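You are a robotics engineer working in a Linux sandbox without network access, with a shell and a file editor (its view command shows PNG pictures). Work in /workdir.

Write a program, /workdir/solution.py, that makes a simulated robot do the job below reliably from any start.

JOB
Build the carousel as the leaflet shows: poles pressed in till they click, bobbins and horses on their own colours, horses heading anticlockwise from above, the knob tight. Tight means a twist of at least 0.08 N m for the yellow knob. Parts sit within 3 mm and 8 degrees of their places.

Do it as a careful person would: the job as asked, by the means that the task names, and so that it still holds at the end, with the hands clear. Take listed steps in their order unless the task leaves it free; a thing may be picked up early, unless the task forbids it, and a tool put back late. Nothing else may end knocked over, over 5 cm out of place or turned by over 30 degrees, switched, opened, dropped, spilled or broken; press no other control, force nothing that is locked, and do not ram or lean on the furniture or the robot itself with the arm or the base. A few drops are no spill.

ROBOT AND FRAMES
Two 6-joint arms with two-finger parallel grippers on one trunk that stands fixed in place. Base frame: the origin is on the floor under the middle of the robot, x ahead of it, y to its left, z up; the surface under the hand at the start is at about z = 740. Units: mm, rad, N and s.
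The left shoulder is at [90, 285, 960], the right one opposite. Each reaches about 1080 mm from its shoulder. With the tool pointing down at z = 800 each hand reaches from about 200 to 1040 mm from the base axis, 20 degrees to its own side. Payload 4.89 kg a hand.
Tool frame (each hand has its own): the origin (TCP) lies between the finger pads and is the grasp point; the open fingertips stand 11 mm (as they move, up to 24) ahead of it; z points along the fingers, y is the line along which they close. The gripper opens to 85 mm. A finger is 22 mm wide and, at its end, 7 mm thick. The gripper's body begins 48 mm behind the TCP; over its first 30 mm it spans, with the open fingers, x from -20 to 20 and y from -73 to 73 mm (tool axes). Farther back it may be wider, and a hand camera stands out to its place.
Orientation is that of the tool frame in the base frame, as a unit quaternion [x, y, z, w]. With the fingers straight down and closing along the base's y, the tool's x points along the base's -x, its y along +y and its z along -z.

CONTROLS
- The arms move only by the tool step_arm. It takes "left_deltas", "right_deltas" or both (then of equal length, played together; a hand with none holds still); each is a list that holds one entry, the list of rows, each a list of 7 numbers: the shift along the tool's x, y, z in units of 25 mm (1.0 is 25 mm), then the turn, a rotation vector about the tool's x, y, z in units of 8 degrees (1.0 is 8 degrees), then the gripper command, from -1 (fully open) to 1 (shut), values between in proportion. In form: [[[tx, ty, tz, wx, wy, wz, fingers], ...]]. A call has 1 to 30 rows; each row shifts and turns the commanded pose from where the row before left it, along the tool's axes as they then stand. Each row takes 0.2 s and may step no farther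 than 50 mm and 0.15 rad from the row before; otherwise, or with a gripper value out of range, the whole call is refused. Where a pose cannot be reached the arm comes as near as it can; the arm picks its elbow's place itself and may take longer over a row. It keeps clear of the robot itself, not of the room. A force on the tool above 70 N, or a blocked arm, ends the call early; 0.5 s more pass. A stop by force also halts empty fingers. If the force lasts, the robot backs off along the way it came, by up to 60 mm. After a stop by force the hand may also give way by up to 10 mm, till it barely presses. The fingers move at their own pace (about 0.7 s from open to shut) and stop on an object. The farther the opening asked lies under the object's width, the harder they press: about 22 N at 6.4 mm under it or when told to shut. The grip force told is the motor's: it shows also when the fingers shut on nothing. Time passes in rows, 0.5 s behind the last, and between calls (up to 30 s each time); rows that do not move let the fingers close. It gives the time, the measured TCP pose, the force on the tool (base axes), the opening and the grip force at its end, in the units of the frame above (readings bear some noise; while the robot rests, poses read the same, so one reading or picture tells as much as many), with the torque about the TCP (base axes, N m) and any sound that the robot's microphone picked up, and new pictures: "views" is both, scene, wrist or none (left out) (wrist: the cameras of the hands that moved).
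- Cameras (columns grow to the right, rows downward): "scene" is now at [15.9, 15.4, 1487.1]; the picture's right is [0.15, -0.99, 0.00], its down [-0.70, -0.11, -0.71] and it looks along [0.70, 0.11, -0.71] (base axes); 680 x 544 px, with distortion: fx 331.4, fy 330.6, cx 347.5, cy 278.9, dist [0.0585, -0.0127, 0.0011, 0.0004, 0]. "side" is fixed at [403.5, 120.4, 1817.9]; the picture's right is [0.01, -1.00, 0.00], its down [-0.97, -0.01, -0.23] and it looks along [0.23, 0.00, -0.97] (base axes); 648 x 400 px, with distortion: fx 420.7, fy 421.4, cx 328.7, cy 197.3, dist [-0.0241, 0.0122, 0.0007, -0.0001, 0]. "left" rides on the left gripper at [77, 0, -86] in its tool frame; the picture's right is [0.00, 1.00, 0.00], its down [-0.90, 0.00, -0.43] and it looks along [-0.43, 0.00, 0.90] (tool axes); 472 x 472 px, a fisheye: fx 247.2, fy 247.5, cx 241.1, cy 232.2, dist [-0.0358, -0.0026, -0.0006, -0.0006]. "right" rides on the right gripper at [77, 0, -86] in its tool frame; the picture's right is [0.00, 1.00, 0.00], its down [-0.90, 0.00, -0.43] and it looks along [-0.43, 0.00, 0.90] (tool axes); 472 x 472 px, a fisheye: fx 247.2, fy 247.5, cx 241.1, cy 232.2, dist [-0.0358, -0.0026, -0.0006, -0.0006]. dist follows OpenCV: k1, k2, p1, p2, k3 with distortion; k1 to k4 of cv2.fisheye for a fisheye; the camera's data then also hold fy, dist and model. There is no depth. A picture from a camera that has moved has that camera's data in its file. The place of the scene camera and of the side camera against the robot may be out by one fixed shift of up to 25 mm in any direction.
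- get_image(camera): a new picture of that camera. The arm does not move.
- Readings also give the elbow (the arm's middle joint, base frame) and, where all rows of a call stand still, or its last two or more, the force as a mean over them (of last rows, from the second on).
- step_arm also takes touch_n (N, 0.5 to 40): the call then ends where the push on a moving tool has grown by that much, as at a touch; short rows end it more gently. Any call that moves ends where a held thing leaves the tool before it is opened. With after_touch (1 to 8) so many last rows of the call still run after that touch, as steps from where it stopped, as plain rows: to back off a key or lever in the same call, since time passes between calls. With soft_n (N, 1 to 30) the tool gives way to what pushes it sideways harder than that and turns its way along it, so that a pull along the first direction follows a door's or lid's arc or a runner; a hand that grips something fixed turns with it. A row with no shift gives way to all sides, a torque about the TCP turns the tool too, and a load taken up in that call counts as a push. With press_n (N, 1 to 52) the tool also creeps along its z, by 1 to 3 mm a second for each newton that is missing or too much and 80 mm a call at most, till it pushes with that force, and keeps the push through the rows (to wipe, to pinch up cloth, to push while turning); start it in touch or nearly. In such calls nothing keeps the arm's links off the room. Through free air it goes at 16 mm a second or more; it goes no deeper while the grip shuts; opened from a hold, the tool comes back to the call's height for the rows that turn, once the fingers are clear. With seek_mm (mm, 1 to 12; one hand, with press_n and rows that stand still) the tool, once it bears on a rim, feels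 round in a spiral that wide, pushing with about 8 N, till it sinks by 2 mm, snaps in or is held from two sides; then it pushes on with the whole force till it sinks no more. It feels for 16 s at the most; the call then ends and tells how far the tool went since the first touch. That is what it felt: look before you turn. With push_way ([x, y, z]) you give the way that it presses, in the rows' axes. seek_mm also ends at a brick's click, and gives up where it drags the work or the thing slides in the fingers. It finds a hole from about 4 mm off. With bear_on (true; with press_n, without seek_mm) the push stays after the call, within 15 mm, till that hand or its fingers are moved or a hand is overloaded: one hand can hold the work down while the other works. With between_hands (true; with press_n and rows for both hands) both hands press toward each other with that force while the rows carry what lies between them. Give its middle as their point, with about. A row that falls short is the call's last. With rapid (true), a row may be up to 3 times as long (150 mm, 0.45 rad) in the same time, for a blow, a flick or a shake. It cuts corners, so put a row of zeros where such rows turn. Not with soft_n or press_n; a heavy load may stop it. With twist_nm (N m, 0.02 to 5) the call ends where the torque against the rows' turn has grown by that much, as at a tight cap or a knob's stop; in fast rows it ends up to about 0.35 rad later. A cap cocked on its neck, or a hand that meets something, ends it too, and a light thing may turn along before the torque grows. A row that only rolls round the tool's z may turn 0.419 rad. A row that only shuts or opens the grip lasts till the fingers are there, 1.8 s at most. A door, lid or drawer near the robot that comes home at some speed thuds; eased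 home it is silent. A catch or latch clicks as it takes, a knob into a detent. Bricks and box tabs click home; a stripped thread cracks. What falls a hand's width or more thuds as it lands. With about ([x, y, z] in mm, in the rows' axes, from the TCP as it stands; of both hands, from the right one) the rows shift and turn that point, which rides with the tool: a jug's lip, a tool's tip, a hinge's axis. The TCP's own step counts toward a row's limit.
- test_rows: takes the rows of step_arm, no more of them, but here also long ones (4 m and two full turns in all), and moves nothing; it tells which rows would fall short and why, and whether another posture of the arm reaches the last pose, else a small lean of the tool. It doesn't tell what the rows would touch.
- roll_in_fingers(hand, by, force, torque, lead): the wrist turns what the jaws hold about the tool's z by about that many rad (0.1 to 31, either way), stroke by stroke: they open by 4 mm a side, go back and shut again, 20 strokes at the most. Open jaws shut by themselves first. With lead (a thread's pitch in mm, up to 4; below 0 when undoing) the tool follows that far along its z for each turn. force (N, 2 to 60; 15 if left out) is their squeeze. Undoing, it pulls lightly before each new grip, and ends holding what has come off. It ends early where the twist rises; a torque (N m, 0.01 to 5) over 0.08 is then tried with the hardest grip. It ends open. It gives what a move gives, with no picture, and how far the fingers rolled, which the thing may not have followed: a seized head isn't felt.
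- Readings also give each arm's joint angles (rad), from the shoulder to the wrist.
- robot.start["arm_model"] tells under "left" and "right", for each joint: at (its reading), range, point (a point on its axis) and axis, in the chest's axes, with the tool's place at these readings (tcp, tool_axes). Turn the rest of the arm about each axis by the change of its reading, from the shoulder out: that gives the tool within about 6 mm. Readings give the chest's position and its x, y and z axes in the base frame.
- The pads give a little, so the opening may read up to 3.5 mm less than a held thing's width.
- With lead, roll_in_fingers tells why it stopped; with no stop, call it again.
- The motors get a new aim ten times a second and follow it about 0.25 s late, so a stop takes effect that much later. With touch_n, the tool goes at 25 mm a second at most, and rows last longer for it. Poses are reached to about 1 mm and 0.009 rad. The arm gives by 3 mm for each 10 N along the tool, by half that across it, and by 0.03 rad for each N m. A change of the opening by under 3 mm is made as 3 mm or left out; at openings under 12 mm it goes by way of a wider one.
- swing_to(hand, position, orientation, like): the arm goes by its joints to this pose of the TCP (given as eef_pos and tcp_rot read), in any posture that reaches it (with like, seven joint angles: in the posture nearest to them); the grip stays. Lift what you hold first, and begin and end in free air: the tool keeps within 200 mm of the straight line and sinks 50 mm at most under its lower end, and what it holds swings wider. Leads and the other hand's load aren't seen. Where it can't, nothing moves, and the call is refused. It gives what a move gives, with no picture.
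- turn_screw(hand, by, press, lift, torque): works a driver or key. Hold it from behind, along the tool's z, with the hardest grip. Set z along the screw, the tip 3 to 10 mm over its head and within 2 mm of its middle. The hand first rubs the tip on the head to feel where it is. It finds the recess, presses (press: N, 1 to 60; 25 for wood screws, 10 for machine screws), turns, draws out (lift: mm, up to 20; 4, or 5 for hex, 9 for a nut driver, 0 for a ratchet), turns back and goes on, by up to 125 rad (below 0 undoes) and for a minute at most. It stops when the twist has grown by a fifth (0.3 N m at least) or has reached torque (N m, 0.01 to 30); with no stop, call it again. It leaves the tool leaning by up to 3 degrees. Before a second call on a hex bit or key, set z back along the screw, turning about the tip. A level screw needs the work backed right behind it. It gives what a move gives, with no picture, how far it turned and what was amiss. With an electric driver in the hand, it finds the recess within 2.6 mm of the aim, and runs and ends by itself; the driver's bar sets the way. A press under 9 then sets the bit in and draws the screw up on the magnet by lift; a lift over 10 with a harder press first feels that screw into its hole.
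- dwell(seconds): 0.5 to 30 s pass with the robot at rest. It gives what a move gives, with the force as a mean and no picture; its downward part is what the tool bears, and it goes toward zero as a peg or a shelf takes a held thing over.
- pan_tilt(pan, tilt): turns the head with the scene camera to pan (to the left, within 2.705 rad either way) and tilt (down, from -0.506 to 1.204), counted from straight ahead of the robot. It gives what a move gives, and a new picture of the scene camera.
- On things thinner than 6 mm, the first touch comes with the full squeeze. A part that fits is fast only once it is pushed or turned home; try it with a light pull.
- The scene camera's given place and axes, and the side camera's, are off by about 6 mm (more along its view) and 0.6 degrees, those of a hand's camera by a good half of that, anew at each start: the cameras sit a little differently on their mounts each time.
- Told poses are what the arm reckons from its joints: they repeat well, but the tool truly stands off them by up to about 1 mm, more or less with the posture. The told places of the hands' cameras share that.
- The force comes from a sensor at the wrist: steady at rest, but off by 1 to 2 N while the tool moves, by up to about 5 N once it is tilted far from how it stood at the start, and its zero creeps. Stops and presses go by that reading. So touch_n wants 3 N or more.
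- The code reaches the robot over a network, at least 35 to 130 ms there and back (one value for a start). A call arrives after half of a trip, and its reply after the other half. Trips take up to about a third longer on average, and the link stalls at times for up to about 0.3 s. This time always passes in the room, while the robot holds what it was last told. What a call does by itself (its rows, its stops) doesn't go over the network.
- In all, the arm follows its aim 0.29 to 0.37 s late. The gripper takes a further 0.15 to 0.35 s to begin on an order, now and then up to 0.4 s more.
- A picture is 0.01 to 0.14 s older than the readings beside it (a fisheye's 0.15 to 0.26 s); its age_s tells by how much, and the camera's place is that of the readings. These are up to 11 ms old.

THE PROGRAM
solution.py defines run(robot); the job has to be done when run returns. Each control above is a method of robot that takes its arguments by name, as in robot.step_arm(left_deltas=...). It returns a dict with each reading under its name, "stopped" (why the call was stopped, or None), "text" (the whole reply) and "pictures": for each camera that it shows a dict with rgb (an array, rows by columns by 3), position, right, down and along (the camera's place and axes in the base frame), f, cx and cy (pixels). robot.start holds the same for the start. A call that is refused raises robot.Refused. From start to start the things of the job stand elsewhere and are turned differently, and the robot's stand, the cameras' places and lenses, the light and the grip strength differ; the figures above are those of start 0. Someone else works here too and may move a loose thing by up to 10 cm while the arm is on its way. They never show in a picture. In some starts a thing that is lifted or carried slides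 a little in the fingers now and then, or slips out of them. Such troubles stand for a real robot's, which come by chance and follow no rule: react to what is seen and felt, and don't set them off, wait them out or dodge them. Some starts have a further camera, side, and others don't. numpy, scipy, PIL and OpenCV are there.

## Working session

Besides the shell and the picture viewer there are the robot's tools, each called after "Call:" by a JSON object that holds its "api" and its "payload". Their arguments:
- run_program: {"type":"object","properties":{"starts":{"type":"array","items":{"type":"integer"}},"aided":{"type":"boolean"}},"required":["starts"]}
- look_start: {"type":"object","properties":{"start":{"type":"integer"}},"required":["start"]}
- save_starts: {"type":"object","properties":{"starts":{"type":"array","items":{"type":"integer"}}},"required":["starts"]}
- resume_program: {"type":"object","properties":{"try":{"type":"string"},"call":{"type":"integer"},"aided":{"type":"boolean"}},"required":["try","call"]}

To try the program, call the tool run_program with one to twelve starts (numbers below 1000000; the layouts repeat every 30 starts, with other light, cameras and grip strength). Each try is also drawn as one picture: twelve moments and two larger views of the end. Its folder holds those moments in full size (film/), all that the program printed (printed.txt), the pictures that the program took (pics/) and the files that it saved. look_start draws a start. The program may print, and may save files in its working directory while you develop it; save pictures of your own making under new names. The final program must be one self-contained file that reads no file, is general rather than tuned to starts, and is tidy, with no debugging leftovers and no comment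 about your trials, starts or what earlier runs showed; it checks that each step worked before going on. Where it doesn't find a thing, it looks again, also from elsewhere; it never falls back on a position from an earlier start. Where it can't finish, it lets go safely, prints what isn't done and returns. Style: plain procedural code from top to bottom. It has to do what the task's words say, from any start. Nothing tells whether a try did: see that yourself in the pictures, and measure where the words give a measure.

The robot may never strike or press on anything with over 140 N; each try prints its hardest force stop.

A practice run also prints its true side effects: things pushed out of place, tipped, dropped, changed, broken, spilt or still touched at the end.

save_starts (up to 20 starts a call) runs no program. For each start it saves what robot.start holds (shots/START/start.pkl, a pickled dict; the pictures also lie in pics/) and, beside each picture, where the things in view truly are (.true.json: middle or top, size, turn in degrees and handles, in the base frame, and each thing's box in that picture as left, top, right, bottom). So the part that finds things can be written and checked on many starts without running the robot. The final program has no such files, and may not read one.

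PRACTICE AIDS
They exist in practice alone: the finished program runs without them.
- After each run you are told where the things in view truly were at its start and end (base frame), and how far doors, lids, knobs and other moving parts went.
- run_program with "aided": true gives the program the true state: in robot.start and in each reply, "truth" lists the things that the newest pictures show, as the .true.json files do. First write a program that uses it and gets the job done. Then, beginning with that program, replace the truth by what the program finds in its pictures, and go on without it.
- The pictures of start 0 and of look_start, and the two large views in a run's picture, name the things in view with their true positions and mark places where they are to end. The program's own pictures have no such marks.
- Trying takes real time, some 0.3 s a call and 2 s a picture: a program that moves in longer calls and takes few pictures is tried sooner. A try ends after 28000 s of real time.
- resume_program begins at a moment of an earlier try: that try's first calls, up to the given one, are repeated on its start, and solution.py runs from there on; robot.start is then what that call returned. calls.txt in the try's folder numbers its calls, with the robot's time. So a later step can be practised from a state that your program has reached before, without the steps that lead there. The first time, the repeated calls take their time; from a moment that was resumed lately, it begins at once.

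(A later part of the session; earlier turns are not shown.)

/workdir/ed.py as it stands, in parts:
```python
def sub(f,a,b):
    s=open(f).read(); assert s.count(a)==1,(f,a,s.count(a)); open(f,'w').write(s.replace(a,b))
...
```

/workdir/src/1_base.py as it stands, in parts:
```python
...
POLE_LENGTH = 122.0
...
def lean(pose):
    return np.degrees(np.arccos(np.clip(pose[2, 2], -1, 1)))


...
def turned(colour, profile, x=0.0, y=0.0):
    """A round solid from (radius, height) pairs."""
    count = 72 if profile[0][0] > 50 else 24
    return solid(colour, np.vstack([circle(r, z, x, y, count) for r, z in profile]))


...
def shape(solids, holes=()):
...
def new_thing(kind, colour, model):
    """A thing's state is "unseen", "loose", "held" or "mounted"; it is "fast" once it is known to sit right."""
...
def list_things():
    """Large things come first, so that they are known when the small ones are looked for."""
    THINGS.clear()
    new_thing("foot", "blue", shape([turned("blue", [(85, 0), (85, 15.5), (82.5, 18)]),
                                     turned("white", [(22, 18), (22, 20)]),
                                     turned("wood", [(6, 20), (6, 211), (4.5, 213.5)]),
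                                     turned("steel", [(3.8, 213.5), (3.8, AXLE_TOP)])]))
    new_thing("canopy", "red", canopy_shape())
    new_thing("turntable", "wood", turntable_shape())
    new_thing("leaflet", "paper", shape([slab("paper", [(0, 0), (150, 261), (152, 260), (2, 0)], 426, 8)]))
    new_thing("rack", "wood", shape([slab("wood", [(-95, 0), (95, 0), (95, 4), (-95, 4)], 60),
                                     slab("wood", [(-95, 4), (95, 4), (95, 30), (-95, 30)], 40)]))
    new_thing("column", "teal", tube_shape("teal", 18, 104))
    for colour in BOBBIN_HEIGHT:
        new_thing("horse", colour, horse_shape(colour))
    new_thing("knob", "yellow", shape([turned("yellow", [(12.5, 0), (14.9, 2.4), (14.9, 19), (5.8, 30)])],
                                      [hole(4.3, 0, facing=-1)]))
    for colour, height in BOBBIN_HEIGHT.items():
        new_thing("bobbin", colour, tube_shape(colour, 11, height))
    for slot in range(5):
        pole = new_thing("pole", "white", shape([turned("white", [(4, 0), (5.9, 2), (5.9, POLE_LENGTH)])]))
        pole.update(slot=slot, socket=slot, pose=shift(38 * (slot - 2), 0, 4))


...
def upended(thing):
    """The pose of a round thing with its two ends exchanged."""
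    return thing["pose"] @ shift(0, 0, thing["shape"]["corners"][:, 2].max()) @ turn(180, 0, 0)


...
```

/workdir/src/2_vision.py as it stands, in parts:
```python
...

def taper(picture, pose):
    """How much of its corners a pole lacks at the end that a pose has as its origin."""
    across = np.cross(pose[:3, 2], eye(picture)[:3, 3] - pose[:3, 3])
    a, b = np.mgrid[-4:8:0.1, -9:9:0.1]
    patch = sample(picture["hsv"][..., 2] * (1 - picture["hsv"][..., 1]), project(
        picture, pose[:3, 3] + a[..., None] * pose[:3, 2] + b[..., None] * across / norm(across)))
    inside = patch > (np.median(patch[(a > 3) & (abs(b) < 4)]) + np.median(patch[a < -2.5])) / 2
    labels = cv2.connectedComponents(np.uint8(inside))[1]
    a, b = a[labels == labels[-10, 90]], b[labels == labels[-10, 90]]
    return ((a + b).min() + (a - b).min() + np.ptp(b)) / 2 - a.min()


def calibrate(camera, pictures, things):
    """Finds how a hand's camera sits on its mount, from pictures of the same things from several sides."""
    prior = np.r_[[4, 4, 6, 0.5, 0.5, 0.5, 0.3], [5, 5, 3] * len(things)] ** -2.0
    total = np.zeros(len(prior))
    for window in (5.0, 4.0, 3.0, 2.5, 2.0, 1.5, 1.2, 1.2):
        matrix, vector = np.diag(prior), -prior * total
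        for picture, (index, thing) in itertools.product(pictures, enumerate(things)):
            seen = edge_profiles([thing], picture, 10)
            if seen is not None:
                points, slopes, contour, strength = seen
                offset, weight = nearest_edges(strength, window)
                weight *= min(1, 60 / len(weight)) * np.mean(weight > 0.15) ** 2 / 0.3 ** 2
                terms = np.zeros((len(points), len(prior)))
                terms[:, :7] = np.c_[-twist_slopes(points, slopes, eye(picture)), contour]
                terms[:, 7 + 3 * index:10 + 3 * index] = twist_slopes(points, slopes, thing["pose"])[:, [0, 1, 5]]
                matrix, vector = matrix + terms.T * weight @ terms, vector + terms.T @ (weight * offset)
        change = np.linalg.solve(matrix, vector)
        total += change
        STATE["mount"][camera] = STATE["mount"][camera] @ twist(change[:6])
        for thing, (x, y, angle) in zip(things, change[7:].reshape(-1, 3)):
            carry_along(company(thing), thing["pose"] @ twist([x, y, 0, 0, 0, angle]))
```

```bash
cd /workdir && sed -n 1,330p src/4_skills.py
```

```text
# ---------------------------------------------------------------- keeping track of the table

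def landmarks():
    """The things that show by their colour where they, and what moves with them, are."""
    return [t for t in standing() if t["colour"] in HUES and company(t)[0] is t]


def missing():
    """The things to be looked for, a fallen one first, since it may hide others."""
    return sorted((t for t in THINGS if t["state"] == "unseen" and company(t)[0] is t), key=lambda t: "hold" not in t)


def found_at(thing, pose, pictures):
    group = company(thing)
    if thing["kind"] == "rack" and pose[:2, 0] @ thing["pose"][:2, 0] < 0:
        pose = pose @ turn(0, 0, 180)
    carry_along(group, pose)
    for member in group:
        if member["state"] == "unseen":
            member["state"] = "loose"
    if thing["kind"] == "turntable":
        read_sockets(pictures)


def look(hand):
    """Takes a picture with a hand's camera and makes sure that the things in it are where they were."""
    picture, moved = take_picture(hand), []
    for thing in [] if missing() else landmarks():
        pixels = silhouette(picture, thing, (thing["colour"],))
        views = colour_views(thing, [picture]) if len(pixels) > 200 else None
        if views and views[0][2].flat[pixels].sum() > max(200, 0.4 * len(pixels)):
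            before, match = middle(thing), overlap(thing, thing["pose"], views)
            score, pose = search(thing, [picture], attitudes(thing)[0]) if match < 0.5 else (0, thing["pose"])
            if score > max(0.55, match + 0.3) and 15 < norm(apply(pose, thing["shape"]["middle"]) - before) < 150:
                found_at(thing, pose, [picture])
                moved.append(thing["name"])
            elif match < 0.12 and thing["state"] == "loose":
                thing["state"] = "unseen"
                moved.append(thing["name"])
    if moved:
        raise Setback("not where it was: " + ", ".join(moved))
    return picture


def go_and_look(hand, tool, target, aside=0):
    """Looks at a target from near a tool pose: from straight above it, or so far aside, where that is possible."""
    cloud, load, opening = obstacles(standing()), load_of(hand), reading(hand, "width")
    over = shift(*(target + aside * tool[:3, 0] - apply(tool, CAMERA)) * [1, 1, 0]) @ tool
    offsets = itertools.product(range(-150, 151, 30), range(-150, 151, 30), range(0, 241, 30))
    for offset in sorted(offsets, key=lambda o: norm(o) + 0.4 * apart(shift(*o) @ over, tool)):
        view = shift(*offset) @ over
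        sight = apply(inv(view), target) - CAMERA
        blockers = [{"shape": hand_shape(round(opening)), "pose": view}]
        blockers += [{"shape": load[0], "pose": view @ inv(load[1])}] if load else []
        if (sight @ CAMERA_AXIS > 0.8 * norm(sight) and clearance(hand, view, opening, cloud, load) >= 14
                and not hidden(np.array([target]), apply(view, CAMERA), blockers, 6)[0]):
            travel(hand, view)
            return look(hand)
    raise Setback(f"the {hand} hand finds no place to look from")


def look_round(hand, target, height):
    """Pictures of a target from three sides, with the tool at least so high above it."""
    take_over(hand)
    if held_by(hand):
        return [go_and_look(hand, tool_pose(hand), target, aside) for aside in (0, -70)]
    set_fingers(hand, 85)
    ahead = np.degrees(np.arctan2(target[1] - 300 * SIDE[hand], target[0]))
    return [go_and_look(hand, shift(*target) @ raised(pointing(ahead + angle), height), target, 55)
            for angle in (-120, 0, 120)]


def overview(forward):
    """Pictures of the whole table from above everything that stands on it."""
    for hand in SIDE:
        park(hand)
    pictures = [prepare("scene", command("pan_tilt", pan=0.0, tilt=0.8)["pictures"]["scene"], [])]
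    for hand, side in SIDE.items():
        take_over(hand)
        set_fingers(hand, 85)
        for x, y, angle in ((680, 450, -80), (500, 320, 0), (740, 300, 0), (640, 60, 70)):
            attitude = pointing(angle * side)
            travel(hand, shift(*[x + forward, y * side, 1140] - apply(attitude, CAMERA)) @ attitude)
            pictures.append(take_picture(hand))
    return pictures


def survey():
    """Finds the things on the table, then how the hands' cameras sit on their mounts, then the things anew."""
    pictures = STATE["overview"] = overview(0)
    find_table(pictures)
    for cameras in (SIDE, ()):
        list_things()
        for thing in missing():
            score, pose = search(thing, pictures, attitudes(thing)[0])
            if score > 0.36:
                found_at(thing, pose, pictures)
        for hand in cameras:
            calibrate(hand, [p for p in pictures if p["camera"] == hand], [t for t in landmarks() if t["kind"] != "rack"])


def calibrate_closely(hand):
    """Refines a camera's mount with near views of a horse from three sides."""
    tall = obstacles(standing())
    tall = tall[tall[:, 2] > TABLE + 70]
    home = np.array([600, 150 * SIDE[hand], TABLE])
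    spots = [middle(thing) for thing in landmarks() if thing["kind"] in ("horse", "bobbin", "turntable", "canopy")]
    spot = max(spots, key=lambda s: min(norm((tall - s)[:, :2], axis=1).min(initial=150), 150) - 0.3 * norm(s - home))
    pictures = look_round(hand, spot, 85) + [p for p in STATE["overview"] if p["camera"] == hand]
    calibrate(hand, pictures, [t for t in landmarks() if t["kind"] != "rack" and lean(t["pose"]) < 5])


def recognise(thing, pictures):
    """The best overlap and its pose for a thing that may stand, lie, or have slid into its seat."""
    options = [search(thing, pictures, ways) for ways in attitudes(thing)]
    if "hold" in thing:
        seat = seat_of(thing)[0]
        options.append((overlap(thing, seat, colour_views(thing, pictures)) + 0.05, seat))
    return max(options, key=lambda option: option[0])


def find_again(thing):
    """Looks for a thing where it last was, then all over the table, and measures how it rests."""
    loaded = next(filter(held_by, SIDE), None)

    def look_at(pose, height):
        spot = np.clip(apply(pose, thing["shape"]["middle"]), [0, -700, TABLE + 15], [950, 700, TABLE + 15])
        return look_round(loaded or ("left" if spot[1] > 0 else "right"), spot, height)

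    for forward in [None] * int(thing["pose"][0, 3] > 0) + [-70, 25] * (not loaded):
        score, pose = recognise(thing, look_at(thing["pose"], 220) if forward is None else overview(forward))
        if score > 0.25:
            pictures = look_at(pose, 90 if thing["kind"] in SMALL else 260)
            score, pose = recognise(thing, pictures)
            if score > 0.5:
                break
    else:
        raise Setback(f"the {thing['name']} is nowhere to be seen")
    if "hold" in thing and np.array_equal(pose, seat_of(thing)[0]):
        thing.update(state="mounted", pose=pose)
        return found_at(thing, pose, pictures) if thing["kind"] == "turntable" else None
    found_at(thing, pose, pictures)
    flat = abs(wrap(4 * lean(pose))) < 4
    guesses = [(thing["pose"], [2, 2, 0, 0, 0, 4], 0), (thing["pose"], [3, 3, 4, 4, 4, 4], 0.2 * flat)]
    fit_best(company(thing), pictures, guesses[:1 + ("hold" in thing)])
    if thing["kind"] == "pole" and lean(pose) > 30:
        ends = [thing["pose"], upended(thing)]
        thing["pose"] = max(ends, key=lambda end: np.median([taper(picture, end) for picture in pictures]))


def locate(thing, pictures):
    """Measures anew where a loose thing is."""
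    group, before = company(thing), thing["pose"]
    lead, poses = group[0], [group[0]["pose"]]
    if len(pictures) == 1:
        poses.append(slide_to_best(lead, lead["pose"], colour_views(lead, pictures), (8, 4, 2))[1])
    if fit_best(group, pictures, [(pose, [2, 2, 0, 0, 0, 3], 0) for pose in poses]) < 0.45:
        carry_along(group, poses[0])
        lead["state"] = "unseen"
        raise Setback(f"the {lead['name']} does not stand as it did")
    if "slot" in thing:
        fit([thing], pictures, [0.5, 0.5, 0, 0.4, 0.4, 0], thing["pose"])
    if apart(before, thing["pose"]) > 8:
        raise Setback(f"the {thing['name']} is not quite where it was")


def check_hold(thing, picture):
    """Measures how a part lies in the fingers: as it did, if the picture allows that, or else slid or swung."""
    tool, before = tool_pose(thing["hand"]), thing["pose"]
    pads, wide = tool @ shift(0, 0, 12), [2, 0.6, 3, 0.2, 3, 0.4]
    guesses = [(before, [0.7, 0.6, 0.5, 0.2, 0.5, 0.4], 0), (before, wide, 0.25)]
    if fit_best([thing], [picture], guesses, pads) < 0.5:
        swung = [pads @ turn(0, angle, 0) @ inv(pads) @ raised(before, -6) for angle in range(-36, 37, 6)]
        fit_best([thing], [picture], guesses + [(pose, wide, 0.35) for pose in swung], pads)
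    thing["hold"] = inv(thing["pose"]) @ tool
    picture["blockers"][1] = dict(thing)


def measure_carousel(pictures):
    parts = carousel()
    turning = len(parts) > 1
    carry_along(parts, raised(parts[0]["pose"], TABLE - the("foot")["pose"][2, 3]))
    if fit(parts, pictures, [2, 2, 0.7, 0, 0, 4 * turning], parts[0]["pose"]) < 0.5:
        score, pose = search(parts[0], pictures[-1:], attitudes(parts[0])[0])
        if score > 0.4:
            found_at(parts[0], pose, pictures[-1:])
        raise Setback("the carousel does not stand as it did")


# ---------------------------------------------------------------- choosing grips and placings

def seat_of(thing):
    """The pose in which a part belongs, and the height over it at which it meets its shaft or hole."""
    kind = thing["kind"]
    if kind in SEAT:
        return raised(upright(the("foot")["pose"]), SEAT[kind]), AXLE_TOP - SEAT[kind]
    turntable = the("turntable")
    index = thing["socket"] if kind == "pole" else turntable["sockets"].index(thing["colour"])
    socket = upright(turntable["pose"]) @ socket_place(index) @ turn(0, 0, 90)
    if kind == "pole":
        return raised(socket, POLE_SEAT), SOCKET_TOP - POLE_SEAT
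    rests_on = SOCKET_TOP + BOBBIN_HEIGHT[thing["colour"]] * (kind == "horse")
    return raised(socket, rests_on - mouth(thing)[2]), POLE_SEAT + POLE_LENGTH - rests_on


def mouth(thing):
    """The point of a part that meets its shaft or hole first."""
    return np.array([0, 0, BELLY if thing["kind"] == "horse" else 0])


def hover_height(thing):
    return seat_of(thing)[1] + mouth(thing)[2] + 10


def in_the_way(thing):
    """The loose things that reach into a part's seat."""
    back = inv(seat_of(thing)[0])
    return [other for other in standing([thing]) if other["state"] == "loose" and other["kind"] in SMALL
            and distance_to(thing["shape"]["solids"], apply(back, obstacles([other])), 5) < 5]


def hold_on(thing, angle, tilt):
    """The width gripped, and the tool's pose in the frame of the thing."""
    top = thing["shape"]["corners"][:, 2].max()
    if lean(thing["pose"]) < 45:
        width, height, depth = {"turntable": (38, 31.5, 12), "column": (36, 98, 12), "pole": (12, 110, 16),
                                "bobbin": (22, top - 3.5, 10), "horse": (20, 30, 10), "canopy": (34, 48, 12),
                                "knob": (30, 13, 7)}[thing["kind"]]
    else:
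        width, height, radius = {"column": (36, 60, 18), "pole": (12, 100, 6), "bobbin": (22, top - 7, 11),
                                 "horse": (58, 20, 10), "knob": (30, 14, 15)}[thing["kind"]]
        depth = min(8, (radius - 2 - 11 * np.cos(np.radians(tilt))) / np.sin(np.radians(abs(tilt))),
                    (height - 3 - 11 * np.sin(np.radians(abs(tilt)))) / np.cos(np.radians(tilt)))
    return width, shift(0, 0, height) @ pointing(angle, tilt) @ shift(0, 0, depth - fingertip(width))


def grip_families(thing):
    """(pose, tilt, angles): the grips of one family differ only by the part's symmetry."""
    kind, pose = thing["kind"], thing["pose"]
    if lean(pose) >= 45:
        poses = [pose] + [upended(thing)] * (kind in ("column", "bobbin"))
        return [(way, tilt, [np.degrees(np.arctan2(way[2, 1], way[2, 0])) + 180 * (tilt > 0)])
                for way in poses for tilt in ((-55, -65, 55) if kind == "horse" else (45, -45, -60, -70))]
    if kind == "horse":
        return [(pose, tilt, [angle]) for tilt in (0, 15, -15, 28, -28) for angle in (0, 180)]
    tilts = {"turntable": (41, -53), "pole": (0, 20, -20)}.get(kind, (0, 20, 40))
    return [(pose, tilt, range(0, 360, 15)) for tilt in tilts]


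def best_grip(thing, hand, pose, tilt, angles):
    """The best of a family of grips that the hand can reach and has room for, or None."""
    cloud = obstacles(standing([thing]))
    if thing["kind"] == "turntable":
        cloud = np.vstack([cloud] + [apply(pose, s["corners"]) for s in thing["shape"]["solids"][2:]])
    beside = cloud[cloud[:, 2] > floor_at(middle(thing), thing) + 1] + [0, 0, 15]
    options = []
    for angle in angles:
        width, hold = hold_on(thing, angle, tilt)
        tool = pose @ hold
        arm = posture(hand, raised(tool, 60))
        if arm and arm["spare"] > 14 and clearance(hand, tool, width, cloud) > 1:
            for gap in (20, 9):
                room = min(clearance(hand, raised(tool, h), width + gap, beside) for h in (15, 35, 55, 80, 120))
                if room > gap / 5:
                    merit = room + gap / 2 - 10 - abs(arm["roll"]) / 60 - max(0, arm["stretch"] - 740) / 10
                    options.append({"merit": merit - abs(tilt) / 4, "hand": hand, "pose": pose, "hold": hold,
                                    "width": width, "gap": gap})
                    break
    return max(options, key=lambda option: option["merit"], default=None)


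def choose_placing(thing, hand, hold, width):
    """The best (merit, turn on the seat, height left to slide) for putting a part on from a hold, or None."""
    kind = thing["kind"]
    if kind == "knob" and lean(hold) < 175 or kind == "horse" and width > 30 or in_the_way(thing):
        return None
    (seat, entry), hover = seat_of(thing), hover_height(thing)
    cloud = obstacles(standing([thing]))
    wanted = -160 if kind == "knob" else (posture(hand, thing["pose"] @ hold) or {"roll": 0})["roll"]
    options = []
    for angle in [0] if kind == "horse" else range(0, 360, 20):
        tool = seat @ turn(0, 0, angle) @ hold
        arm = posture(hand, raised(tool, hover + 10))
        if arm is None or arm["spare"] < (8 if thing["state"] == "held" else 14):
            continue
        least = 1.5 if thing["state"] == "held" else 3
        left = next((h for h in ([-8] if kind == "pole" else range(0, int(max(1, min(entry - 30, 46))), 3))
                     if clearance(hand, raised(tool, h), width + 8, cloud) > least + 2), None)
        if left is not None:
            rooms = [clearance(hand, raised(tool, h), width + 8, cloud) for h in np.linspace(left + 6, hover, 8)]
            if min(rooms) > least:
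                merit = min(*rooms, 10) + 0.5 * rooms[-1] - 0.3 * max(left, 0) - max(0, arm["stretch"] - 760) / 10
                options.append((merit - abs(arm["roll"] - wanted) / 60, angle, max(left, 0)))
    return max(options, default=None)


def choose_grip(thing, to_mount):
    """The best grip on a part; with to_mount, the best from which it can also be put on. None if there is none."""
    best = None
    for family, hand in itertools.product(grip_families(thing), SIDE):
        grip = best_grip(thing, hand, *family)
        if grip and to_mount and (best is None or grip["merit"] + 17.5 > best["merit"]):
            placing = choose_placing(thing, hand, grip["hold"], grip["width"])
            grip = placing and dict(grip, merit=grip["merit"] + placing[0])
        elif to_mount:
            continue
        if grip and (best is None or grip["merit"] > best["merit"]):
            best = grip
    return best


# ---------------------------------------------------------------- taking a part and setting it down

def pick(thing, grip):
    """Looks at a part from above and again from close by, grips it and lifts it."""
    hand, hold, width = grip["hand"], grip["hold"], grip["width"]
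    thing["pose"] = grip["pose"]
    take_over(hand)
    set_fingers(hand, width + grip["gap"])
    pictures = [go_and_look(hand, raised(thing["pose"] @ hold, 60), middle(thing))]
    locate(thing, pictures)
    travel(hand, raised(thing["pose"] @ hold, 32))
    locate(thing, pictures + [look(hand)])
    tool = thing["pose"] @ hold
    settle(hand, raised(tool, 25), (0, 0, 12), 1.0)
    try:
        if not lower(hand, tool_pose(hand)[2, 3] - tool[2, 3], 4, 5) and tool_pose(hand)[2, 3] > tool[2, 3] + 2:
            raise Setback(f"the fingers met something on the way to the {thing['name']}")
```

```bash
cd /workdir && sed -n 330,660p src/4_skills.py
```

```text
            raise Setback(f"the fingers met something on the way to the {thing['name']}")
        settle(hand, tool, (0, 0, 12), 0.7)
        set_fingers(hand, max(width - 14, 1))
        feel(hand)
        if not -0.15 * width - 1 < reading(hand, "width") - width < 3:
            raise Setback(f"the fingers did not close on the {thing['name']}")
    except Setback:
        set_fingers(hand, width + grip["gap"])
        rise(hand, 40)
        raise
    off = inv(tool) @ tool_pose(hand)
    hold = hold @ twist([off[0, 3], 0, off[2, 3], 0, turn_vector(off)[1], 0])
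    thing.update(state="held", hand=hand, hold=hold, width=reading(hand, "width"))
    thing.pop("slot", None)
    rise(hand, 34 if thing["kind"] == "pole" else 16, 5)


def release(thing, state, pose, height):
    """Opens the fingers, notes where the part should now be, and withdraws upwards."""
    thing.update(state=state, pose=pose)
    set_fingers(thing["hand"], thing["width"] + 9)
    rise(thing["hand"], height)


def free_spots(thing):
    """Spots on the table with room for a part, those first that are near it and within both arms' reach."""
    room = elbow_room(thing)[::7, ::7]
    spots = table_grid(0)[::7, ::7][room > 20]
    stretch = np.hypot(spots[:, 0] - 60, abs(spots[:, 1]) + 420)
    merit = np.minimum(room[room > 20], 60) - np.maximum(stretch - 820, 0) - norm(spots - middle(thing), axis=1) / 15
    return spots[np.argsort(-merit)]


def choose_spot(thing):
    """An upright pose on the table that the hand can give its part; if possible, one from which it can be put on."""
    hand, cloud, poses = thing["hand"], obstacles(standing()), []
    for spot in free_spots(thing)[:150]:
        ways = [shift(*spot) @ turn(0, 0, angle) for angle in range(0, 360, 30)]
        ways = [way for way in ways if all(
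            clearance(hand, raised(way @ thing["hold"], height), thing["width"] + 9, cloud + [0, 0, 15]) > 10
            for height in (15, 40, 70))]
        ways.sort(key=lambda way: norm(turn_vector(inv(thing["pose"]) @ way)))
        for way in ways[:12 if thing["kind"] == "horse" else 1]:
            if choose_grip(dict(thing, state="loose", pose=way), True):
                return way
            poses.append(way)
        if len(poses) > 15:
            break
    if not poses:
        raise Setback(f"there is no room to set the {thing['name']} down")
    return poses[0]


def set_down(thing):
    """Stands a held part on a free spot of the table."""
    hand, pose = thing["hand"], choose_spot(thing)
    travel(hand, raised(pose @ thing["hold"], 18))
    check_hold(thing, look(hand))
    settle(hand, raised(pose @ thing["hold"], 10), within=1.5)
    lower(hand, 16, 0.8, 3.5)
    release(thing, "loose", pose, 45)


def shift_aside(thing):
    """Stands a part on a better spot; if it is hemmed in, a neighbour is moved instead."""
    loose = [t for t in standing() if t["state"] == "loose" and t["kind"] in ORDER and (t is thing or "slot" not in t)]
    for part in sorted(loose, key=lambda t: norm(middle(t) - middle(thing)))[:3]:
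        grip = choose_grip(part, False)
        if grip and norm(obstacles([part]) - middle(thing), axis=1).min() < 70:
            pick(part, grip)
            return set_down(part)
    company(thing)[0]["state"] = "unseen"
    raise Setback(f"neither hand can take the {thing['name']}")


# ---------------------------------------------------------------- putting a part on

def aim(thing, angle, height, offset=(0, 0)):
    """The tool pose that holds a part at a height over its seat, and the part's mouth in the tool frame."""
    pose = shift(*offset, height) @ seat_of(thing)[0] @ turn(0, 0, angle)
    return pose @ thing["hold"], apply(inv(thing["hold"]), mouth(thing))


def entrance(thing):
    """The top of the shaft or hole that takes a part."""
    seat, entry = seat_of(thing)
    return apply(raised(seat, entry), mouth(thing))


def height_left(thing):
    return thing["pose"][2, 3] - seat_of(thing)[0][2, 3]


def take_bearings(thing, pictures):
    """Measures a held part and, as exactly as possible, the place where it goes on."""
    check_hold(thing, pictures[-1])
    measure_carousel(pictures)
    fit(carousel(), pictures, [0.6, 0.6, 0.4, 0, 0, 0], focus=entrance(thing))


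def feel_down(thing, angle, height):
    """Lowers a part to a height over its seat. Where it catches, it is shifted the way that it is pushed,
    or else to the next spot of a spiral. Returns whether it got there."""
    hand, entry = thing["hand"], seat_of(thing)[1]
    settle(hand, *aim(thing, angle, entry + 3))
    hanging, guesses = feel(hand), 0
    for _ in range(16):
        slowly = height_left(thing) - max(entry - 20, height)
        through = slowly < 1 or lower(hand, slowly, 0.8, 4)
        if through and height_left(thing) > height + 1.5:
            lower(hand, height_left(thing) - height, 5, 8)
        if height_left(thing) < height + 2:
            return True
        play(hand, [raised(tool_pose(hand), -1.8)])
        force = feel(hand) - hanging
        if force[2] < 1.5:
            continue
        if norm(force[:2]) > max(0.8, 0.3 * force[2]):
            here = apply(thing["pose"], mouth(thing)) - entrance(thing)
            offset = here[:2] + force[:2] / norm(force[:2])
        else:
            guesses += 1
            pitch = 0.5 if height_left(thing) < entry - 6 else 1.2
            offset = pitch * np.sqrt(guesses) * np.array([np.cos(2.4 * guesses), np.sin(2.4 * guesses)])
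        rise(hand, 4, 2)
        settle(hand, *aim(thing, angle, height_left(thing), offset))
    return False


def heard_click():
    return any(line.startswith("heard") and ("snap" in line or "click" in line)
               for line in STATE["readings"]["text"].splitlines())


def press(hand, depth):
    """Pushes a pole down against the arm's spring and eases off again. Returns whether it is home:
    it clicked, or it bears more than any push fit takes."""
    lower(hand, depth, 0.6, 30)
    clicked = heard_click()
    force = feel(hand)[2]
    clicked |= heard_click() or force > 26
    rise(hand, max(0.25 * force, 1), 2)
    return clicked or heard_click()


def start_thread(hand):
    """Turns the knob as far as the wrist goes, pressing lightly, and tries with a pull whether it holds."""
    tool, hanging = tool_pose(hand), feel(hand)[2]
    angles = np.arange(8, 160 - posture(hand, tool)["roll"], 11)
    play(hand, [tool @ turn(*tool[2, :3] * -angle) for angle in angles], press_n=4, twist_nm=KNOB_TWIST)
    height = tool_pose(hand)[2, 3]
    rise(hand, 4 + 0.3 * max(0, feel(hand)[2] - hanging), 0.7)
    if feel(hand)[2] > hanging - 3 or tool_pose(hand)[2, 3] > height + 2:
        return False
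    play(hand, [raised(tool_pose(hand), -3.7)])
    return True


def mount(thing):
    """Carries a held part to its shaft or hole, lowers it and lets go."""
    hand, kind = thing["hand"], thing["kind"]
    placing = choose_placing(thing, hand, thing["hold"], thing["width"])
    if placing:
        pictures = [go_and_look(hand, aim(thing, placing[1], hover_height(thing) + 10)[0], entrance(thing))]
        take_bearings(thing, pictures)
        placing = choose_placing(thing, hand, thing["hold"], thing["width"])
    if not placing:
        set_down(thing)
        raise Setback(f"the {thing['name']} needs another grip")
    _, angle, left = placing
    travel(hand, aim(thing, angle, hover_height(thing))[0])
    take_bearings(thing, pictures + [look(hand)])
    height = 9 if kind == "knob" else max(left, 5)
    arrived = feel_down(thing, angle, height) or height_left(thing) < seat_of(thing)[1] - 50
    if not arrived or kind == "knob" and not start_thread(hand):
        rise(hand, hover_height(thing) - height_left(thing), 4)
        if kind != "pole":
            set_down(thing)
        raise Setback(f"the {thing['name']} did not go on")
    if kind == "pole":
        lower(hand, 10, 0.8, 3.5)
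        thing["fast"] = press(hand, 9)
    elif kind != "knob" and not left:
        lower(hand, 7, 0.8, 3.5)
    if kind == "knob":
        thing["state"] = "mounted"
        tighten(thing)
    else:
        release(thing, "mounted", seat_of(thing)[0] @ turn(0, 0, angle), hover_height(thing) - height_left(thing) + 15)


# ---------------------------------------------------------------- making a part fast and checking it

def tighten(knob):
    """Screws the knob down with the hand that is around it, till it resists with the twist wanted."""
    hand, stopped = knob["hand"], None
    for _ in range(6):
        stopped = stopped or command("roll_in_fingers", hand=hand, by=31, force=20, torque=KNOB_TWIST,
                                     lead=THREAD_PITCH)["stopped"]
    knob["fast"] = "torque asked for" in (stopped or "")
    release(knob, "mounted", seat_of(knob)[0], 45)


def make_fast(thing):
    """Comes back to a mounted part to press a pole home with the fingertips, to square a horse between
    the fingers, or to tighten the knob."""
    grip, kind = choose_grip(thing, False), thing["kind"]
    if grip is None:
        raise Setback(f"neither hand can get at the {thing['name']}")
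    hand, hold, above = grip["hand"], grip["hold"], max(hover_height(thing), 40)
    thing.update(hand=hand, hold=hold, width=grip["width"])
    take_over(hand)
    set_fingers(hand, 0 if kind == "pole" else grip["width"] + grip["gap"])
    measure_carousel([go_and_look(hand, raised(thing["pose"] @ hold, above + 20), middle(thing))])
    travel(hand, raised(thing["pose"] @ hold, above))
    settle(hand, raised(thing["pose"] @ hold, above), within=0.8)
    touched = not lower(hand, above, 0.8 if kind == "pole" else 3, 4)
    if touched != (kind == "pole"):
        rise(hand, above)
        thing["state"] = "unseen"
        raise Setback(f"the {thing['name']} is not felt in its place")
    if kind == "knob":
        tighten(thing)
        return
    if kind == "pole":
        thing["fast"] = press(hand, 10)
    else:
        set_fingers(hand, grip["width"] - 14)
        thing["fast"] = abs(reading(hand, "width") - grip["width"] + 1) < 3
    release(thing, "mounted", thing["pose"], above + 15)


def inspect(thing):
    """Looks whether a mounted part is in its place and, if it is a horse, heads the right way."""
    hand, assumed = thing["hand"], thing["pose"]
    take_over(hand)
    picture = go_and_look(hand, raised(assumed @ thing["hold"], hover_height(thing) + 15), middle(thing), 60)
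    measure_carousel([picture])
    assumed = thing["pose"]
    share = fit([thing], [picture], [0.5, 0.5, 2, 0.3, 0.3, 6 * (thing["kind"] == "horse")], assumed)
    error, thing["pose"] = inv(assumed) @ thing["pose"], assumed
    if share < 0.35 or abs(error[2, 3]) > 7:
        thing["state"] = "unseen"
        raise Setback(f"the {thing['name']} is not in its place")
    if thing["kind"] not in ("pole", "knob"):
        thing["fast"] = abs(heading(error)) < 4.5


def install(thing):
    """Brings a part, from whatever state it is in, into its place."""
    if thing["state"] == "loose":
        for other in in_the_way(thing):
            shift_aside(other)
        grip = choose_grip(thing, True)
        if grip is None:
            shift_aside(thing)
            grip = choose_grip(thing, True)
        if grip is None:
            raise Setback(f"neither hand can put the {thing['name']} on")
        pick(thing, grip)
    if thing["state"] == "held":
        mount(thing)
    if not thing["fast"]:
        inspect(thing)
    if not thing["fast"]:
        make_fast(thing)
    if not thing["fast"]:
        raise Setback(f"the {thing['name']} does not sit right")


# ---------------------------------------------------------------- the job

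def persist(step, *arguments):
    """Runs a step; after a setback it looks for what went missing and runs the step again."""
    for tries_left in reversed(range(8)):
        try:
            for thing in missing():
                find_again(thing)
            return step(*arguments)
        except Setback as setback:
            if not tries_left:
                raise
            print(f"Trying again: {setback}.")


def withdraw(hand):
    """Puts down what a hand still holds and takes it away from the work."""
    for _ in range(3):
        try:
            if held_by(hand):
                set_down(held_by(hand))
            return park(hand)
        except Setback as setback:
            print(f"Withdrawing: {setback}.")


def build():
    for kind in ORDER:
        parts = [thing for thing in THINGS if thing["kind"] == kind]
        for thing in parts:
            persist(install, thing)
        if kind == "horse":
            for horse in parts[:-1]:        # a later horse may have nudged an earlier one
                horse["fast"] = False
                persist(install, horse)


def run(robot):
    STATE.update(robot=robot, readings=robot.start, tint={}, opening={hand: 85 for hand in SIDE},
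                 mount={camera: np.eye(4) for camera in ("scene", *SIDE)})
    try:
        survey()
        for hand in reversed(SIDE):
            persist(calibrate_closely, hand)
        build()
        print("The carousel is built.")
    except Setback as setback:
        missing = [thing["name"] for kind in ORDER for thing in THINGS if thing["kind"] == kind and not thing["fast"]]
        print(f"Giving up: {setback}. Not done: {', '.join(missing)}.")
    for hand in SIDE:
        withdraw(hand)
```

```bash
cd /workdir && cat dev/hooks.py dev/chaos.py dev/extra.py ed.py lg.sh off.py t1.py; ls runs | tail -30
```

```text
# ======== development hooks (not part of the final program)
import builtins, pickle, time, os, sys, traceback
np.set_printoptions(precision=1, suppress=True, linewidth=200)
DEV = dict(n=0, truth={}, t0=time.time())
def log(*a):
    with open('log.txt', 'a') as f: builtins.print(*a, file=f)
def _truth(r):
    T = r.get('truth')
    if T:
        T = T['things'] if isinstance(T, dict) else T
        DEV['truth'] = T
def terr(t):
    c = [x for x in DEV['truth'] if t['name'] in x['name']]
    if not c: return ''
    x = min(c, key=lambda x: norm(middle(t) - x['centre']))
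    if t['kind'] == 'pole' and norm(middle(t) - x['centre']) > 25: return ''
    return 'TRUE-err %s tilt %s' % (middle(t) - x['centre'], x['tilt']) + (' yaw %.1f' % wrap(heading(t['pose']) - x['yaw']) if t['kind'] == 'horse' else '')
class Spy:
    def __init__(s, r): s.r = r; s.Refused = r.Refused; s.start = r.start
    def __getattr__(s, name):
        def f(**k):
            r = getattr(s.r, name)(**k); DEV['n'] += 1
            if name == 'get_image':
                _truth(r); return r
            if name == 'dwell' and 'sound' not in r['text']: return r
            h = k.get('hand') or ('left' if 'left_deltas' in k else 'right')
            who = [x.name for x in traceback.extract_stack() if x.name not in ('f', 'g', 'command', 'play')][-2:]
            o = {a: b for a, b in k.items() if 'deltas' not in a}
            extra = [l for l in r['text'].split('\n') if not l.startswith(('time_s', 'left_', 'right_', 'chest', 'head pan', 'truth')) and 'joints allow' not in l]
            extra = [l.replace(': the force on the tool changed by as much as was asked', ' TOUCH').replace("; the commanded pose now lies on the row's line, as far along as the tool got", '') for l in extra]
            log('#%d t%.0f' % (DEV['n'], r['time_s']), '/'.join(who), h[0], len(k.get(h + '_deltas', [[]])[0]), o or '', np.array(r[h + '_eef_pos']), 'F', np.array(r[h + '_ft_force']), 'Mz %.3f' % r[h + '_moment'][2], 'w', r[h + '_width'], 'g', r[h + '_finger_force'], ' | '.join(extra)[:400])
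            return r
        return f
def wrapfn(name, after=None, before=None):
    orig = globals()[name]
    def g(*a, **k):
        b = before(*a, **k) if before else None
        t = time.time(); r = orig(*a, **k); DEV['dt'] = time.time() - t
        if after: after(r, b, *a, **k)
        return r
    globals()[name] = g
def _fit_after(r, b, things, pictures, spread, frame=None, **k):
    t = things[0]; d = t['pose'] @ inv(b)
    log('   fit' + ('F' if 'focus' in k else ''), t['name'], t['state'], len(things), 'pics', [p.get('id') for p in pictures], 'share %.2f' % r, 'moved', middle(t) - apply(b, t['shape']['middle']), turn_vector(d), 'at', t['pose'][:3, 3], 'lean %.1f' % lean(t['pose']), terr(t))
wrapfn('fit', _fit_after, lambda things, *a, **k: things[0]['pose'].copy())
def light(t): return {k: (v.copy() if isinstance(v, np.ndarray) else v) for k, v in t.items() if k != 'shape'}
def _prep_after(r, b, camera, raw, blockers):
    r['id'] = DEV['n']; os.makedirs('snap', exist_ok=True)
    pickle.dump(dict(camera=camera, raw=raw, readings={k: v for k, v in STATE['readings'].items() if k != 'pictures'}, things=[light(t) for t in THINGS], truth=DEV['truth'],
                     state={k: v for k, v in STATE.items() if k not in ('robot', 'readings', 'overview')}), open('snap/%d.pkl' % DEV['n'], 'wb'))
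wrapfn('prepare', _prep_after)
wrapfn('search', lambda r, b, t, *a, **k: log('   search', t['name'], '%.2f' % r[0], r[1][:3, 3], 'lean %.0f' % lean(r[1]), terr(dict(t, pose=r[1])), 'dt %.1f' % DEV['dt']))
wrapfn('calibrate', lambda r, b, c, *a: log('   calib', c, STATE['mount'][c][:3, 3], turn_vector(STATE['mount'][c]) * 10, 'dt %.1f' % DEV['dt']))
wrapfn('choose_grip', lambda r, b, t, *a, **k: log('   grip', t['name'], a, r and (r['hand'], 'tilt %.0f' % (180 - lean(r['hold'])), 'gap', r['gap'], 'merit %.1f' % r['merit'], 'roll %.0f' % posture(r['hand'], r['pose'] @ r['hold'])['roll']), 'dt %.1f' % DEV['dt']))
wrapfn('route', lambda r, b, *a: DEV['dt'] > 1.5 and log('   route', r and len(r), 'dt %.1f' % DEV['dt']))
def _install_before(t):
    log('=====', t['name'], 'call', DEV['n'], 'real %.0f' % (time.time() - DEV['t0']))
    pickle.dump(dict(things=[light(t) for t in THINGS], state={k: v for k, v in STATE.items() if k not in ('robot', 'readings', 'overview')}), open('snap/state%d.pkl' % DEV['n'], 'wb'))
wrapfn('install', None, _install_before)
_print = print
def print(*a):
    log('PRINT', *a)
    if not a[0].startswith('Trying'): _print(*a)
def restore(d):
    list_things()
    for t, l in zip(THINGS, d['things']):
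        t.update(l)
        if t.get('done'): t['fast'] = True
        if 'sockets' in t: t['shape'] = turntable_shape(t['sockets'])
    STATE.update(d['state'])
_run = run
def run(robot):
    spy = Spy(robot)
    try:
        if RESUME:
            restore(pickle.load(open('/workdir/runs/%s/snap/state%d.pkl' % RESUME, 'rb'))); DEV['n'] = RESUME[1]
            os.makedirs('snap', exist_ok=True)
            STATE.update(robot=spy); command('dwell', seconds=0.5); build(); [withdraw(h) for h in SIDE]
        else:
            _run(spy)
    except Exception:
        log('CRASH', traceback.format_exc()); _print('CRASH', traceback.format_exc()[-150:])
    finally:
        log('END real %.0f cpu %.0f' % (time.time() - DEV['t0'], time.process_time()))
import json
def _layout():
    if 'layout' not in DEV:
        T = STATE['robot'].start['truth']; T = T['things'] if isinstance(T, dict) else T
        c = [v for t in T if t['name'] in ('carousel foot', 'carousel turntable') for v in t['centre'][:2]]
        F = json.load(open('/workdir/dev/feet.json'))
        DEV['layout'] = int(min(F, key=lambda k: norm(np.subtract(F[k], c))))
    return DEV['layout']
_travel = travel
def travel(hand, goal):
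    t = held_by(hand); plan = CHAOS.get(_layout(), {})
    key = t and (t['name'] + (str(t['socket']) if t['kind'] == 'pole' else ''))
    if key in plan and apart(tool_pose(hand), goal) > 30:
        way = route(hand, goal); f = plan.pop(key)
        move(hand, way[:max(1, int(f * len(way)))])
        log('PRINT CHAOS drop', key, 'at', t['pose'][:3, 3])
        for o in (min(85, t['width'] + 14), STATE['opening'][hand]):
            command('step_arm', **{hand + '_deltas': [[[0, 0, 0, 0, 0, 0, float(1 - o / 42.5)]] * 3]})
        feel(hand)
    _travel(hand, goal)
_press = press
def press(hand, depth):
    plan = CHAOS.get(_layout(), {})
    if held_by(hand) and plan.pop('noclick%d' % held_by(hand)['socket'], 0):
        log('PRINT CHAOS no press'); return False
    return _press(hand, depth)
_tighten = tighten
def tighten(k):
    if CHAOS.get(_layout(), {}).pop('notight', 0):
        log('PRINT CHAOS no tighten'); return release(k, 'mounted', seat_of(k)[0], 45)
    return _tighten(k)
_release = release
def release(t, state, pose, height):
    a = CHAOS.get(_layout(), {}).pop('skew ' + t['name'], 0) if state == 'mounted' else 0
    if a:
        log('PRINT CHAOS skew', a); h = t['hand']; tool = tool_pose(h)
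        play(h, [t['pose'] @ turn(0, 0, a * s) @ inv(t['pose']) @ tool for s in (.25, .5, .75, 1, 1)])
    return _release(t, state, pose, height)
import json
def _layout():
    if 'layout' not in DEV:
        T = STATE['robot'].start['truth']; T = T['things'] if isinstance(T, dict) else T
        c = [v for t in T if t['name'] in ('carousel foot', 'carousel turntable') for v in t['centre'][:2]]
        F = json.load(open('/workdir/dev/feet.json'))
        DEV['layout'] = int(min(F, key=lambda k: norm(np.subtract(F[k], c))))
    return DEV['layout']
_travel = travel
def travel(hand, goal):
    t = held_by(hand); plan = CHAOS.get(_layout(), {})
    key = t and (t['name'] + (str(t['socket']) if t['kind'] == 'pole' else ''))
    if key in plan and apart(tool_pose(hand), goal) > 30:
        way = route(hand, goal); f = plan.pop(key)
        move(hand, way[:max(1, int(f * len(way)))])
        log('PRINT CHAOS drop', key, 'at', t['pose'][:3, 3])
        for o in (min(85, t['width'] + 14), STATE['opening'][hand]):
            command('step_arm', **{hand + '_deltas': [[[0, 0, 0, 0, 0, 0, float(1 - o / 42.5)]] * 3]})
        feel(hand)
    _travel(hand, goal)
_press = press
def press(hand, depth):
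    plan = CHAOS.get(_layout(), {})
    if held_by(hand) and plan.pop('noclick%d' % held_by(hand)['socket'], 0):
        log('PRINT CHAOS no press'); return False
    return _press(hand, depth)
_tighten = tighten
def tighten(k):
    if CHAOS.get(_layout(), {}).pop('notight', 0):
        log('PRINT CHAOS no tighten'); return release(k, 'mounted', seat_of(k)[0], 45)
    return _tighten(k)
_release = release
def release(t, state, pose, height):
    a = CHAOS.get(_layout(), {}).pop('skew ' + t['name'], 0) if state == 'mounted' else 0
    if a:
        log('PRINT CHAOS skew', a); h = t['hand']; tool = tool_pose(h)
        play(h, [t['pose'] @ turn(0, 0, a * s) @ inv(t['pose']) @ tool for s in (.25, .5, .75, 1, 1)])
    return _release(t, state, pose, height)
CHAOS = {}
def build():
    plan = [(14, 18), (14, 9), (8, 6), (25, 18), (14, 12)]
    for t, (h, v) in zip([t for t in THINGS if t['kind'] == 'pole'], np.roll(plan, _layout(), 0)):
        def go():
            if t['state'] == 'loose': pick(t, choose_grip(t, False))
            room = elbow_room(t)[::3, ::3]; g = table_grid(0)[::3, ::3]
            m = np.minimum(room, 90) - norm(g - [600, -200, 740], axis=2) / 12
            spot = g[np.unravel_index(m.argmax(), m.shape)]; hand = t['hand']
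            goal = shift(*spot + [0, -20, h] - t['pose'][:3, 3]) @ tool_pose(hand)
            travel(hand, goal)
            d = goal[:3, :3].T @ [0, v, 0] / 25
            n = 6
            rows = [[*map(float, d), 0, 0, 0, float(1 - (1 if i < 1 else 30) / 42.5)] for i in range(n)]
            command('step_arm', **{hand + '_deltas': [rows]}); STATE['opening'][hand] = 30
            t['state'] = 'unseen'; t['pose'] = shift(*spot)
            log('PRINT DROP h', h, 'v', v * 5, 'at', spot)
            rise(hand, 60); command('dwell', seconds=5)
            try: find_again(t); log('PRINT FOUND', middle(t), lean(t['pose']))
            except Setback as e: log('PRINT', e); t['state'] = 'loose'
        persist(go)
def sub(f,a,b):
    s=open(f).read(); assert s.count(a)==1,(f,a,s.count(a)); open(f,'w').write(s.replace(a,b))
B,V,M,S=['/workdir/src/'+n for n in ('1_base.py','2_vision.py','3_motion.py','4_skills.py')]
#!/bin/bash
# lg.sh run from to
sed -n "$2,$3p" /workdir/runs/$1*/log.txt | sed -e 's/\(left\|right\) joints allow[^]]*\]//' -e 's/: the force on the tool changed.*got/ TOUCH/' | grep -v "travel/move" | cut -c1-${W:-260}
"""offline helpers: load(run,n) restores the program's state at a picture"""
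import pickle,glob,sys
src=''.join(open(f).read() for f in sorted(glob.glob('/workdir/src/[1-9]_*.py')))
exec(src); exec(open('/workdir/dev/draw.py').read())
np.set_printoptions(precision=2,suppress=True,linewidth=200)
list_things()
BASE=[dict(t) for t in THINGS]
_tt={}
def rundir(run): return glob.glob('/workdir/runs/%s*'%run)[0]
def load(run,n,keep=False):
    d=pickle.load(open(rundir(run)+'/snap/%d.pkl'%n,'rb'))
    if not keep:
        for t,b,l in zip(THINGS,BASE,d['things']):
            t.clear(); t.update(b); t.update(l)
            if 'sockets' in t:
                k=tuple(t['sockets'])
                if k not in _tt: _tt[k]=turntable_shape(k)
                t['shape']=_tt[k]
        STATE.update(d['state'])
    STATE['readings']=d['readings']
    h=d['camera']; bl=[]
    if h in SIDE:
        bl=[{"shape": hand_shape(round(reading(h, "width"))), "pose": tool_pose(h)}]
        if held_by(h): bl.append(dict(held_by(h)))
    p=prepare(h,d['raw'],bl); p['truth']=d['truth']; p['id']=n
    return p
def zoom(p,things,centre,half=60,k=5,raw=False):
    u,v=project(p,np.array(centre,float)).astype(int)
    im=cv2.resize(p['rgb'],None,fx=k,fy=k,interpolation=cv2.INTER_CUBIC) if raw else draw(p,things,k)
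    im=cv2.copyMakeBorder(im,half*k,half*k,half*k,half*k,cv2.BORDER_CONSTANT)
    u=np.clip(u,0,p['rgb'].shape[1]);v=np.clip(v,0,p['rgb'].shape[0])
    return im[v*k:(v+2*half)*k,u*k:(u+2*half)*k]
def show(ims,cols,name='/workdir/v.png'):
    ims=ims+[np.zeros_like(ims[0])]*(-len(ims)%cols)
    cv2.imwrite(name,np.vstack([np.hstack(ims[i:i+cols]) for i in range(0,len(ims),cols)])[...,::-1])
from off import *
import os,re,time
ims=[]
for run in ('017_start7','017_start10','017_start13','017_start12'):
    L=open(rundir(run)+'/log.txt').read().split('\n')
    ns=sorted(int(f[:-4]) for f in os.listdir(rundir(run)+'/snap') if f[0].isdigit())
    known={}
    for k,(i,l) in enumerate([(i,l) for i,l in enumerate(L) if 'DROP' in l]):
        n0=int(re.match(r'#(\d+)',L[i-1])[1]); spot=np.array(re.search(r'\[(.*)\]',l)[1].split(),float)
        P=[load(run,n) for n in [k for k in ns if k>n0][:3]]
        the('leaflet')['colour']='paper'
        poles=[t for t in THINGS if t['kind']=='pole']
        for j,p in known.items(): poles[j]['pose']=p
        t=poles[k]; t['state']='unseen'; t0=time.time()
        sc,pose=recognise(t,P); t['pose']=pose
        sh=fit_best([t],P,[(pose,[2,2,0,0,0,4],0),(pose,[3,3,4,4,4,4],.2*(lean(pose)>89))])
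        ends=[t['pose'],upended(t)]
        print(run[4:],l[11:21],'score %.2f lean %.0f share %.2f'%(sc,lean(pose),sh),[e[:3,3].round() for e in ends],'d',[round(norm(e[:2,3]-spot[:2])) for e in ends],np.array([[taper(p,e) for p in P] for e in ends]).round(1).tolist(),'%.0fs'%(time.time()-t0))
        known[k]=t['pose'] if sc>.5 else shift(0,2000,0)
007_start0
008_start13
008_start2
008_start21
008_start4
008_start8
009_start3
010_start3
011_start3
012_start3
013_start3
014_start1
014_start11
014_start19
014_start2
014_start6
014_start9
015_start11
015_start19
015_start5
015_start9
016_start11
016_start19
016_start21
016_start25
016_start5
017_start10
017_start12
017_start13
017_start7
```

```bash
cd /workdir && cp -r src src_v3 && cat > e.py <<'EOF'
from ed import *
s=open(V).read()
a=s.index('def taper('); b=s.index('def calibrate(')
open(V,'w').write(s[:a]+s[b:])
sub(S,'''    if thing["kind"] == "pole" and lean(pose) > 30:
        ends = [thing["pose"], upended(thing)]
        thing["pose"] = max(ends, key=lambda end: np.median([taper(picture, end) for picture in pictures]))
''','')
sub(S,'(kind in ("column", "bobbin"))','(kind in ("column", "pole", "bobbin"))')
sub(B,'''        pole = new_thing("pole", "white", shape([turned("white", [(4, 0), (5.9, 2), (5.9, POLE_LENGTH)])]))
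''','''        profile = [(4, 0), (5.9, 2), (5.9, POLE_LENGTH - 2), (4, POLE_LENGTH)]
        pole = new_thing("pole", "white", shape([turned("white", profile)]))
''')
EOF
python3 e.py; ls runs/016_start21/snap | sort -n | tr '\n' ' '; grep -n "=====" runs/016_start21/log.txt
```

```text
state116.pkl state156.pkl state189.pkl state218.pkl state248.pkl state276.pkl state304.pkl state350.pkl state381.pkl state411.pkl state441.pkl state469.pkl state499.pkl state523.pkl state552.pkl state584.pkl state616.pkl state646.pkl state678.pkl state681.pkl state686.pkl state691.pkl state694.pkl state725.pkl state749.pkl state83.pkl 3.pkl 6.pkl 9.pkl 12.pkl 15.pkl 19.pkl 22.pkl 25.pkl 28.pkl 30.pkl 33.pkl 36.pkl 39.pkl 42.pkl 46.pkl 49.pkl 52.pkl 55.pkl 58.pkl 61.pkl 64.pkl 67.pkl 70.pkl 73.pkl 77.pkl 80.pkl 83.pkl 87.pkl 90.pkl 98.pkl 101.pkl 116.pkl 120.pkl 123.pkl 132.pkl 135.pkl 156.pkl 162.pkl 165.pkl 173.pkl 176.pkl 193.pkl 196.pkl 205.pkl 208.pkl 222.pkl 225.pkl 235.pkl 238.pkl 252.pkl 255.pkl 263.pkl 266.pkl 280.pkl 283.pkl 291.pkl 294.pkl 308.pkl 311.pkl 321.pkl 330.pkl 334.pkl 337.pkl 340.pkl 344.pkl 347.pkl 350.pkl 354.pkl 357.pkl 366.pkl 369.pkl 381.pkl 385.pkl 388.pkl 396.pkl 399.pkl 411.pkl 415.pkl 418.pkl 426.pkl 429.pkl 441.pkl 445.pkl 448.pkl 457.pkl 460.pkl 469.pkl 473.pkl 476.pkl 484.pkl 487.pkl 499.pkl 503.pkl 507.pkl 510.pkl 513.pkl 517.pkl 520.pkl 523.pkl 527.pkl 530.pkl 539.pkl 542.pkl 552.pkl 557.pkl 560.pkl 570.pkl 573.pkl 584.pkl 591.pkl 594.pkl 603.pkl 606.pkl 616.pkl 620.pkl 623.pkl 631.pkl 634.pkl 646.pkl 650.pkl 653.pkl 661.pkl 664.pkl 678.pkl 681.pkl 686.pkl 691.pkl 694.pkl 698.pkl 701.pkl 709.pkl 712.pkl 725.pkl 729.pkl 732.pkl 741.pkl 744.pkl 753.pkl 756.pkl 764.pkl 767.pkl 61:===== turntable call 83 real 314
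96:===== column call 116 real 391
135:===== pole call 156 real 452
172:===== pole call 189 real 498
204:===== pole call 218 real 574
238:===== pole call 248 real 646
268:===== pole call 276 real 715
299:===== red bobbin call 304 real 774
340:===== red bobbin call 350 real 851
375:===== green bobbin call 381 real 932
409:===== orange bobbin call 411 real 1009
441:===== purple bobbin call 441 real 1082
472:===== yellow bobbin call 469 real 1145
506:===== red horse call 499 real 1217
527:===== red horse call 523 real 1260
558:===== green horse call 552 real 1321
593:===== orange horse call 584 real 1390
627:===== purple horse call 616 real 1459
659:===== yellow horse call 646 real 1514
692:===== red horse call 678 real 1569
696:===== green horse call 681 real 1574
702:===== orange horse call 686 real 1582
708:===== purple horse call 691 real 1589
712:===== canopy call 694 real 1593
744:===== knob call 725 real 1647
770:===== knob call 749 real 1682
```

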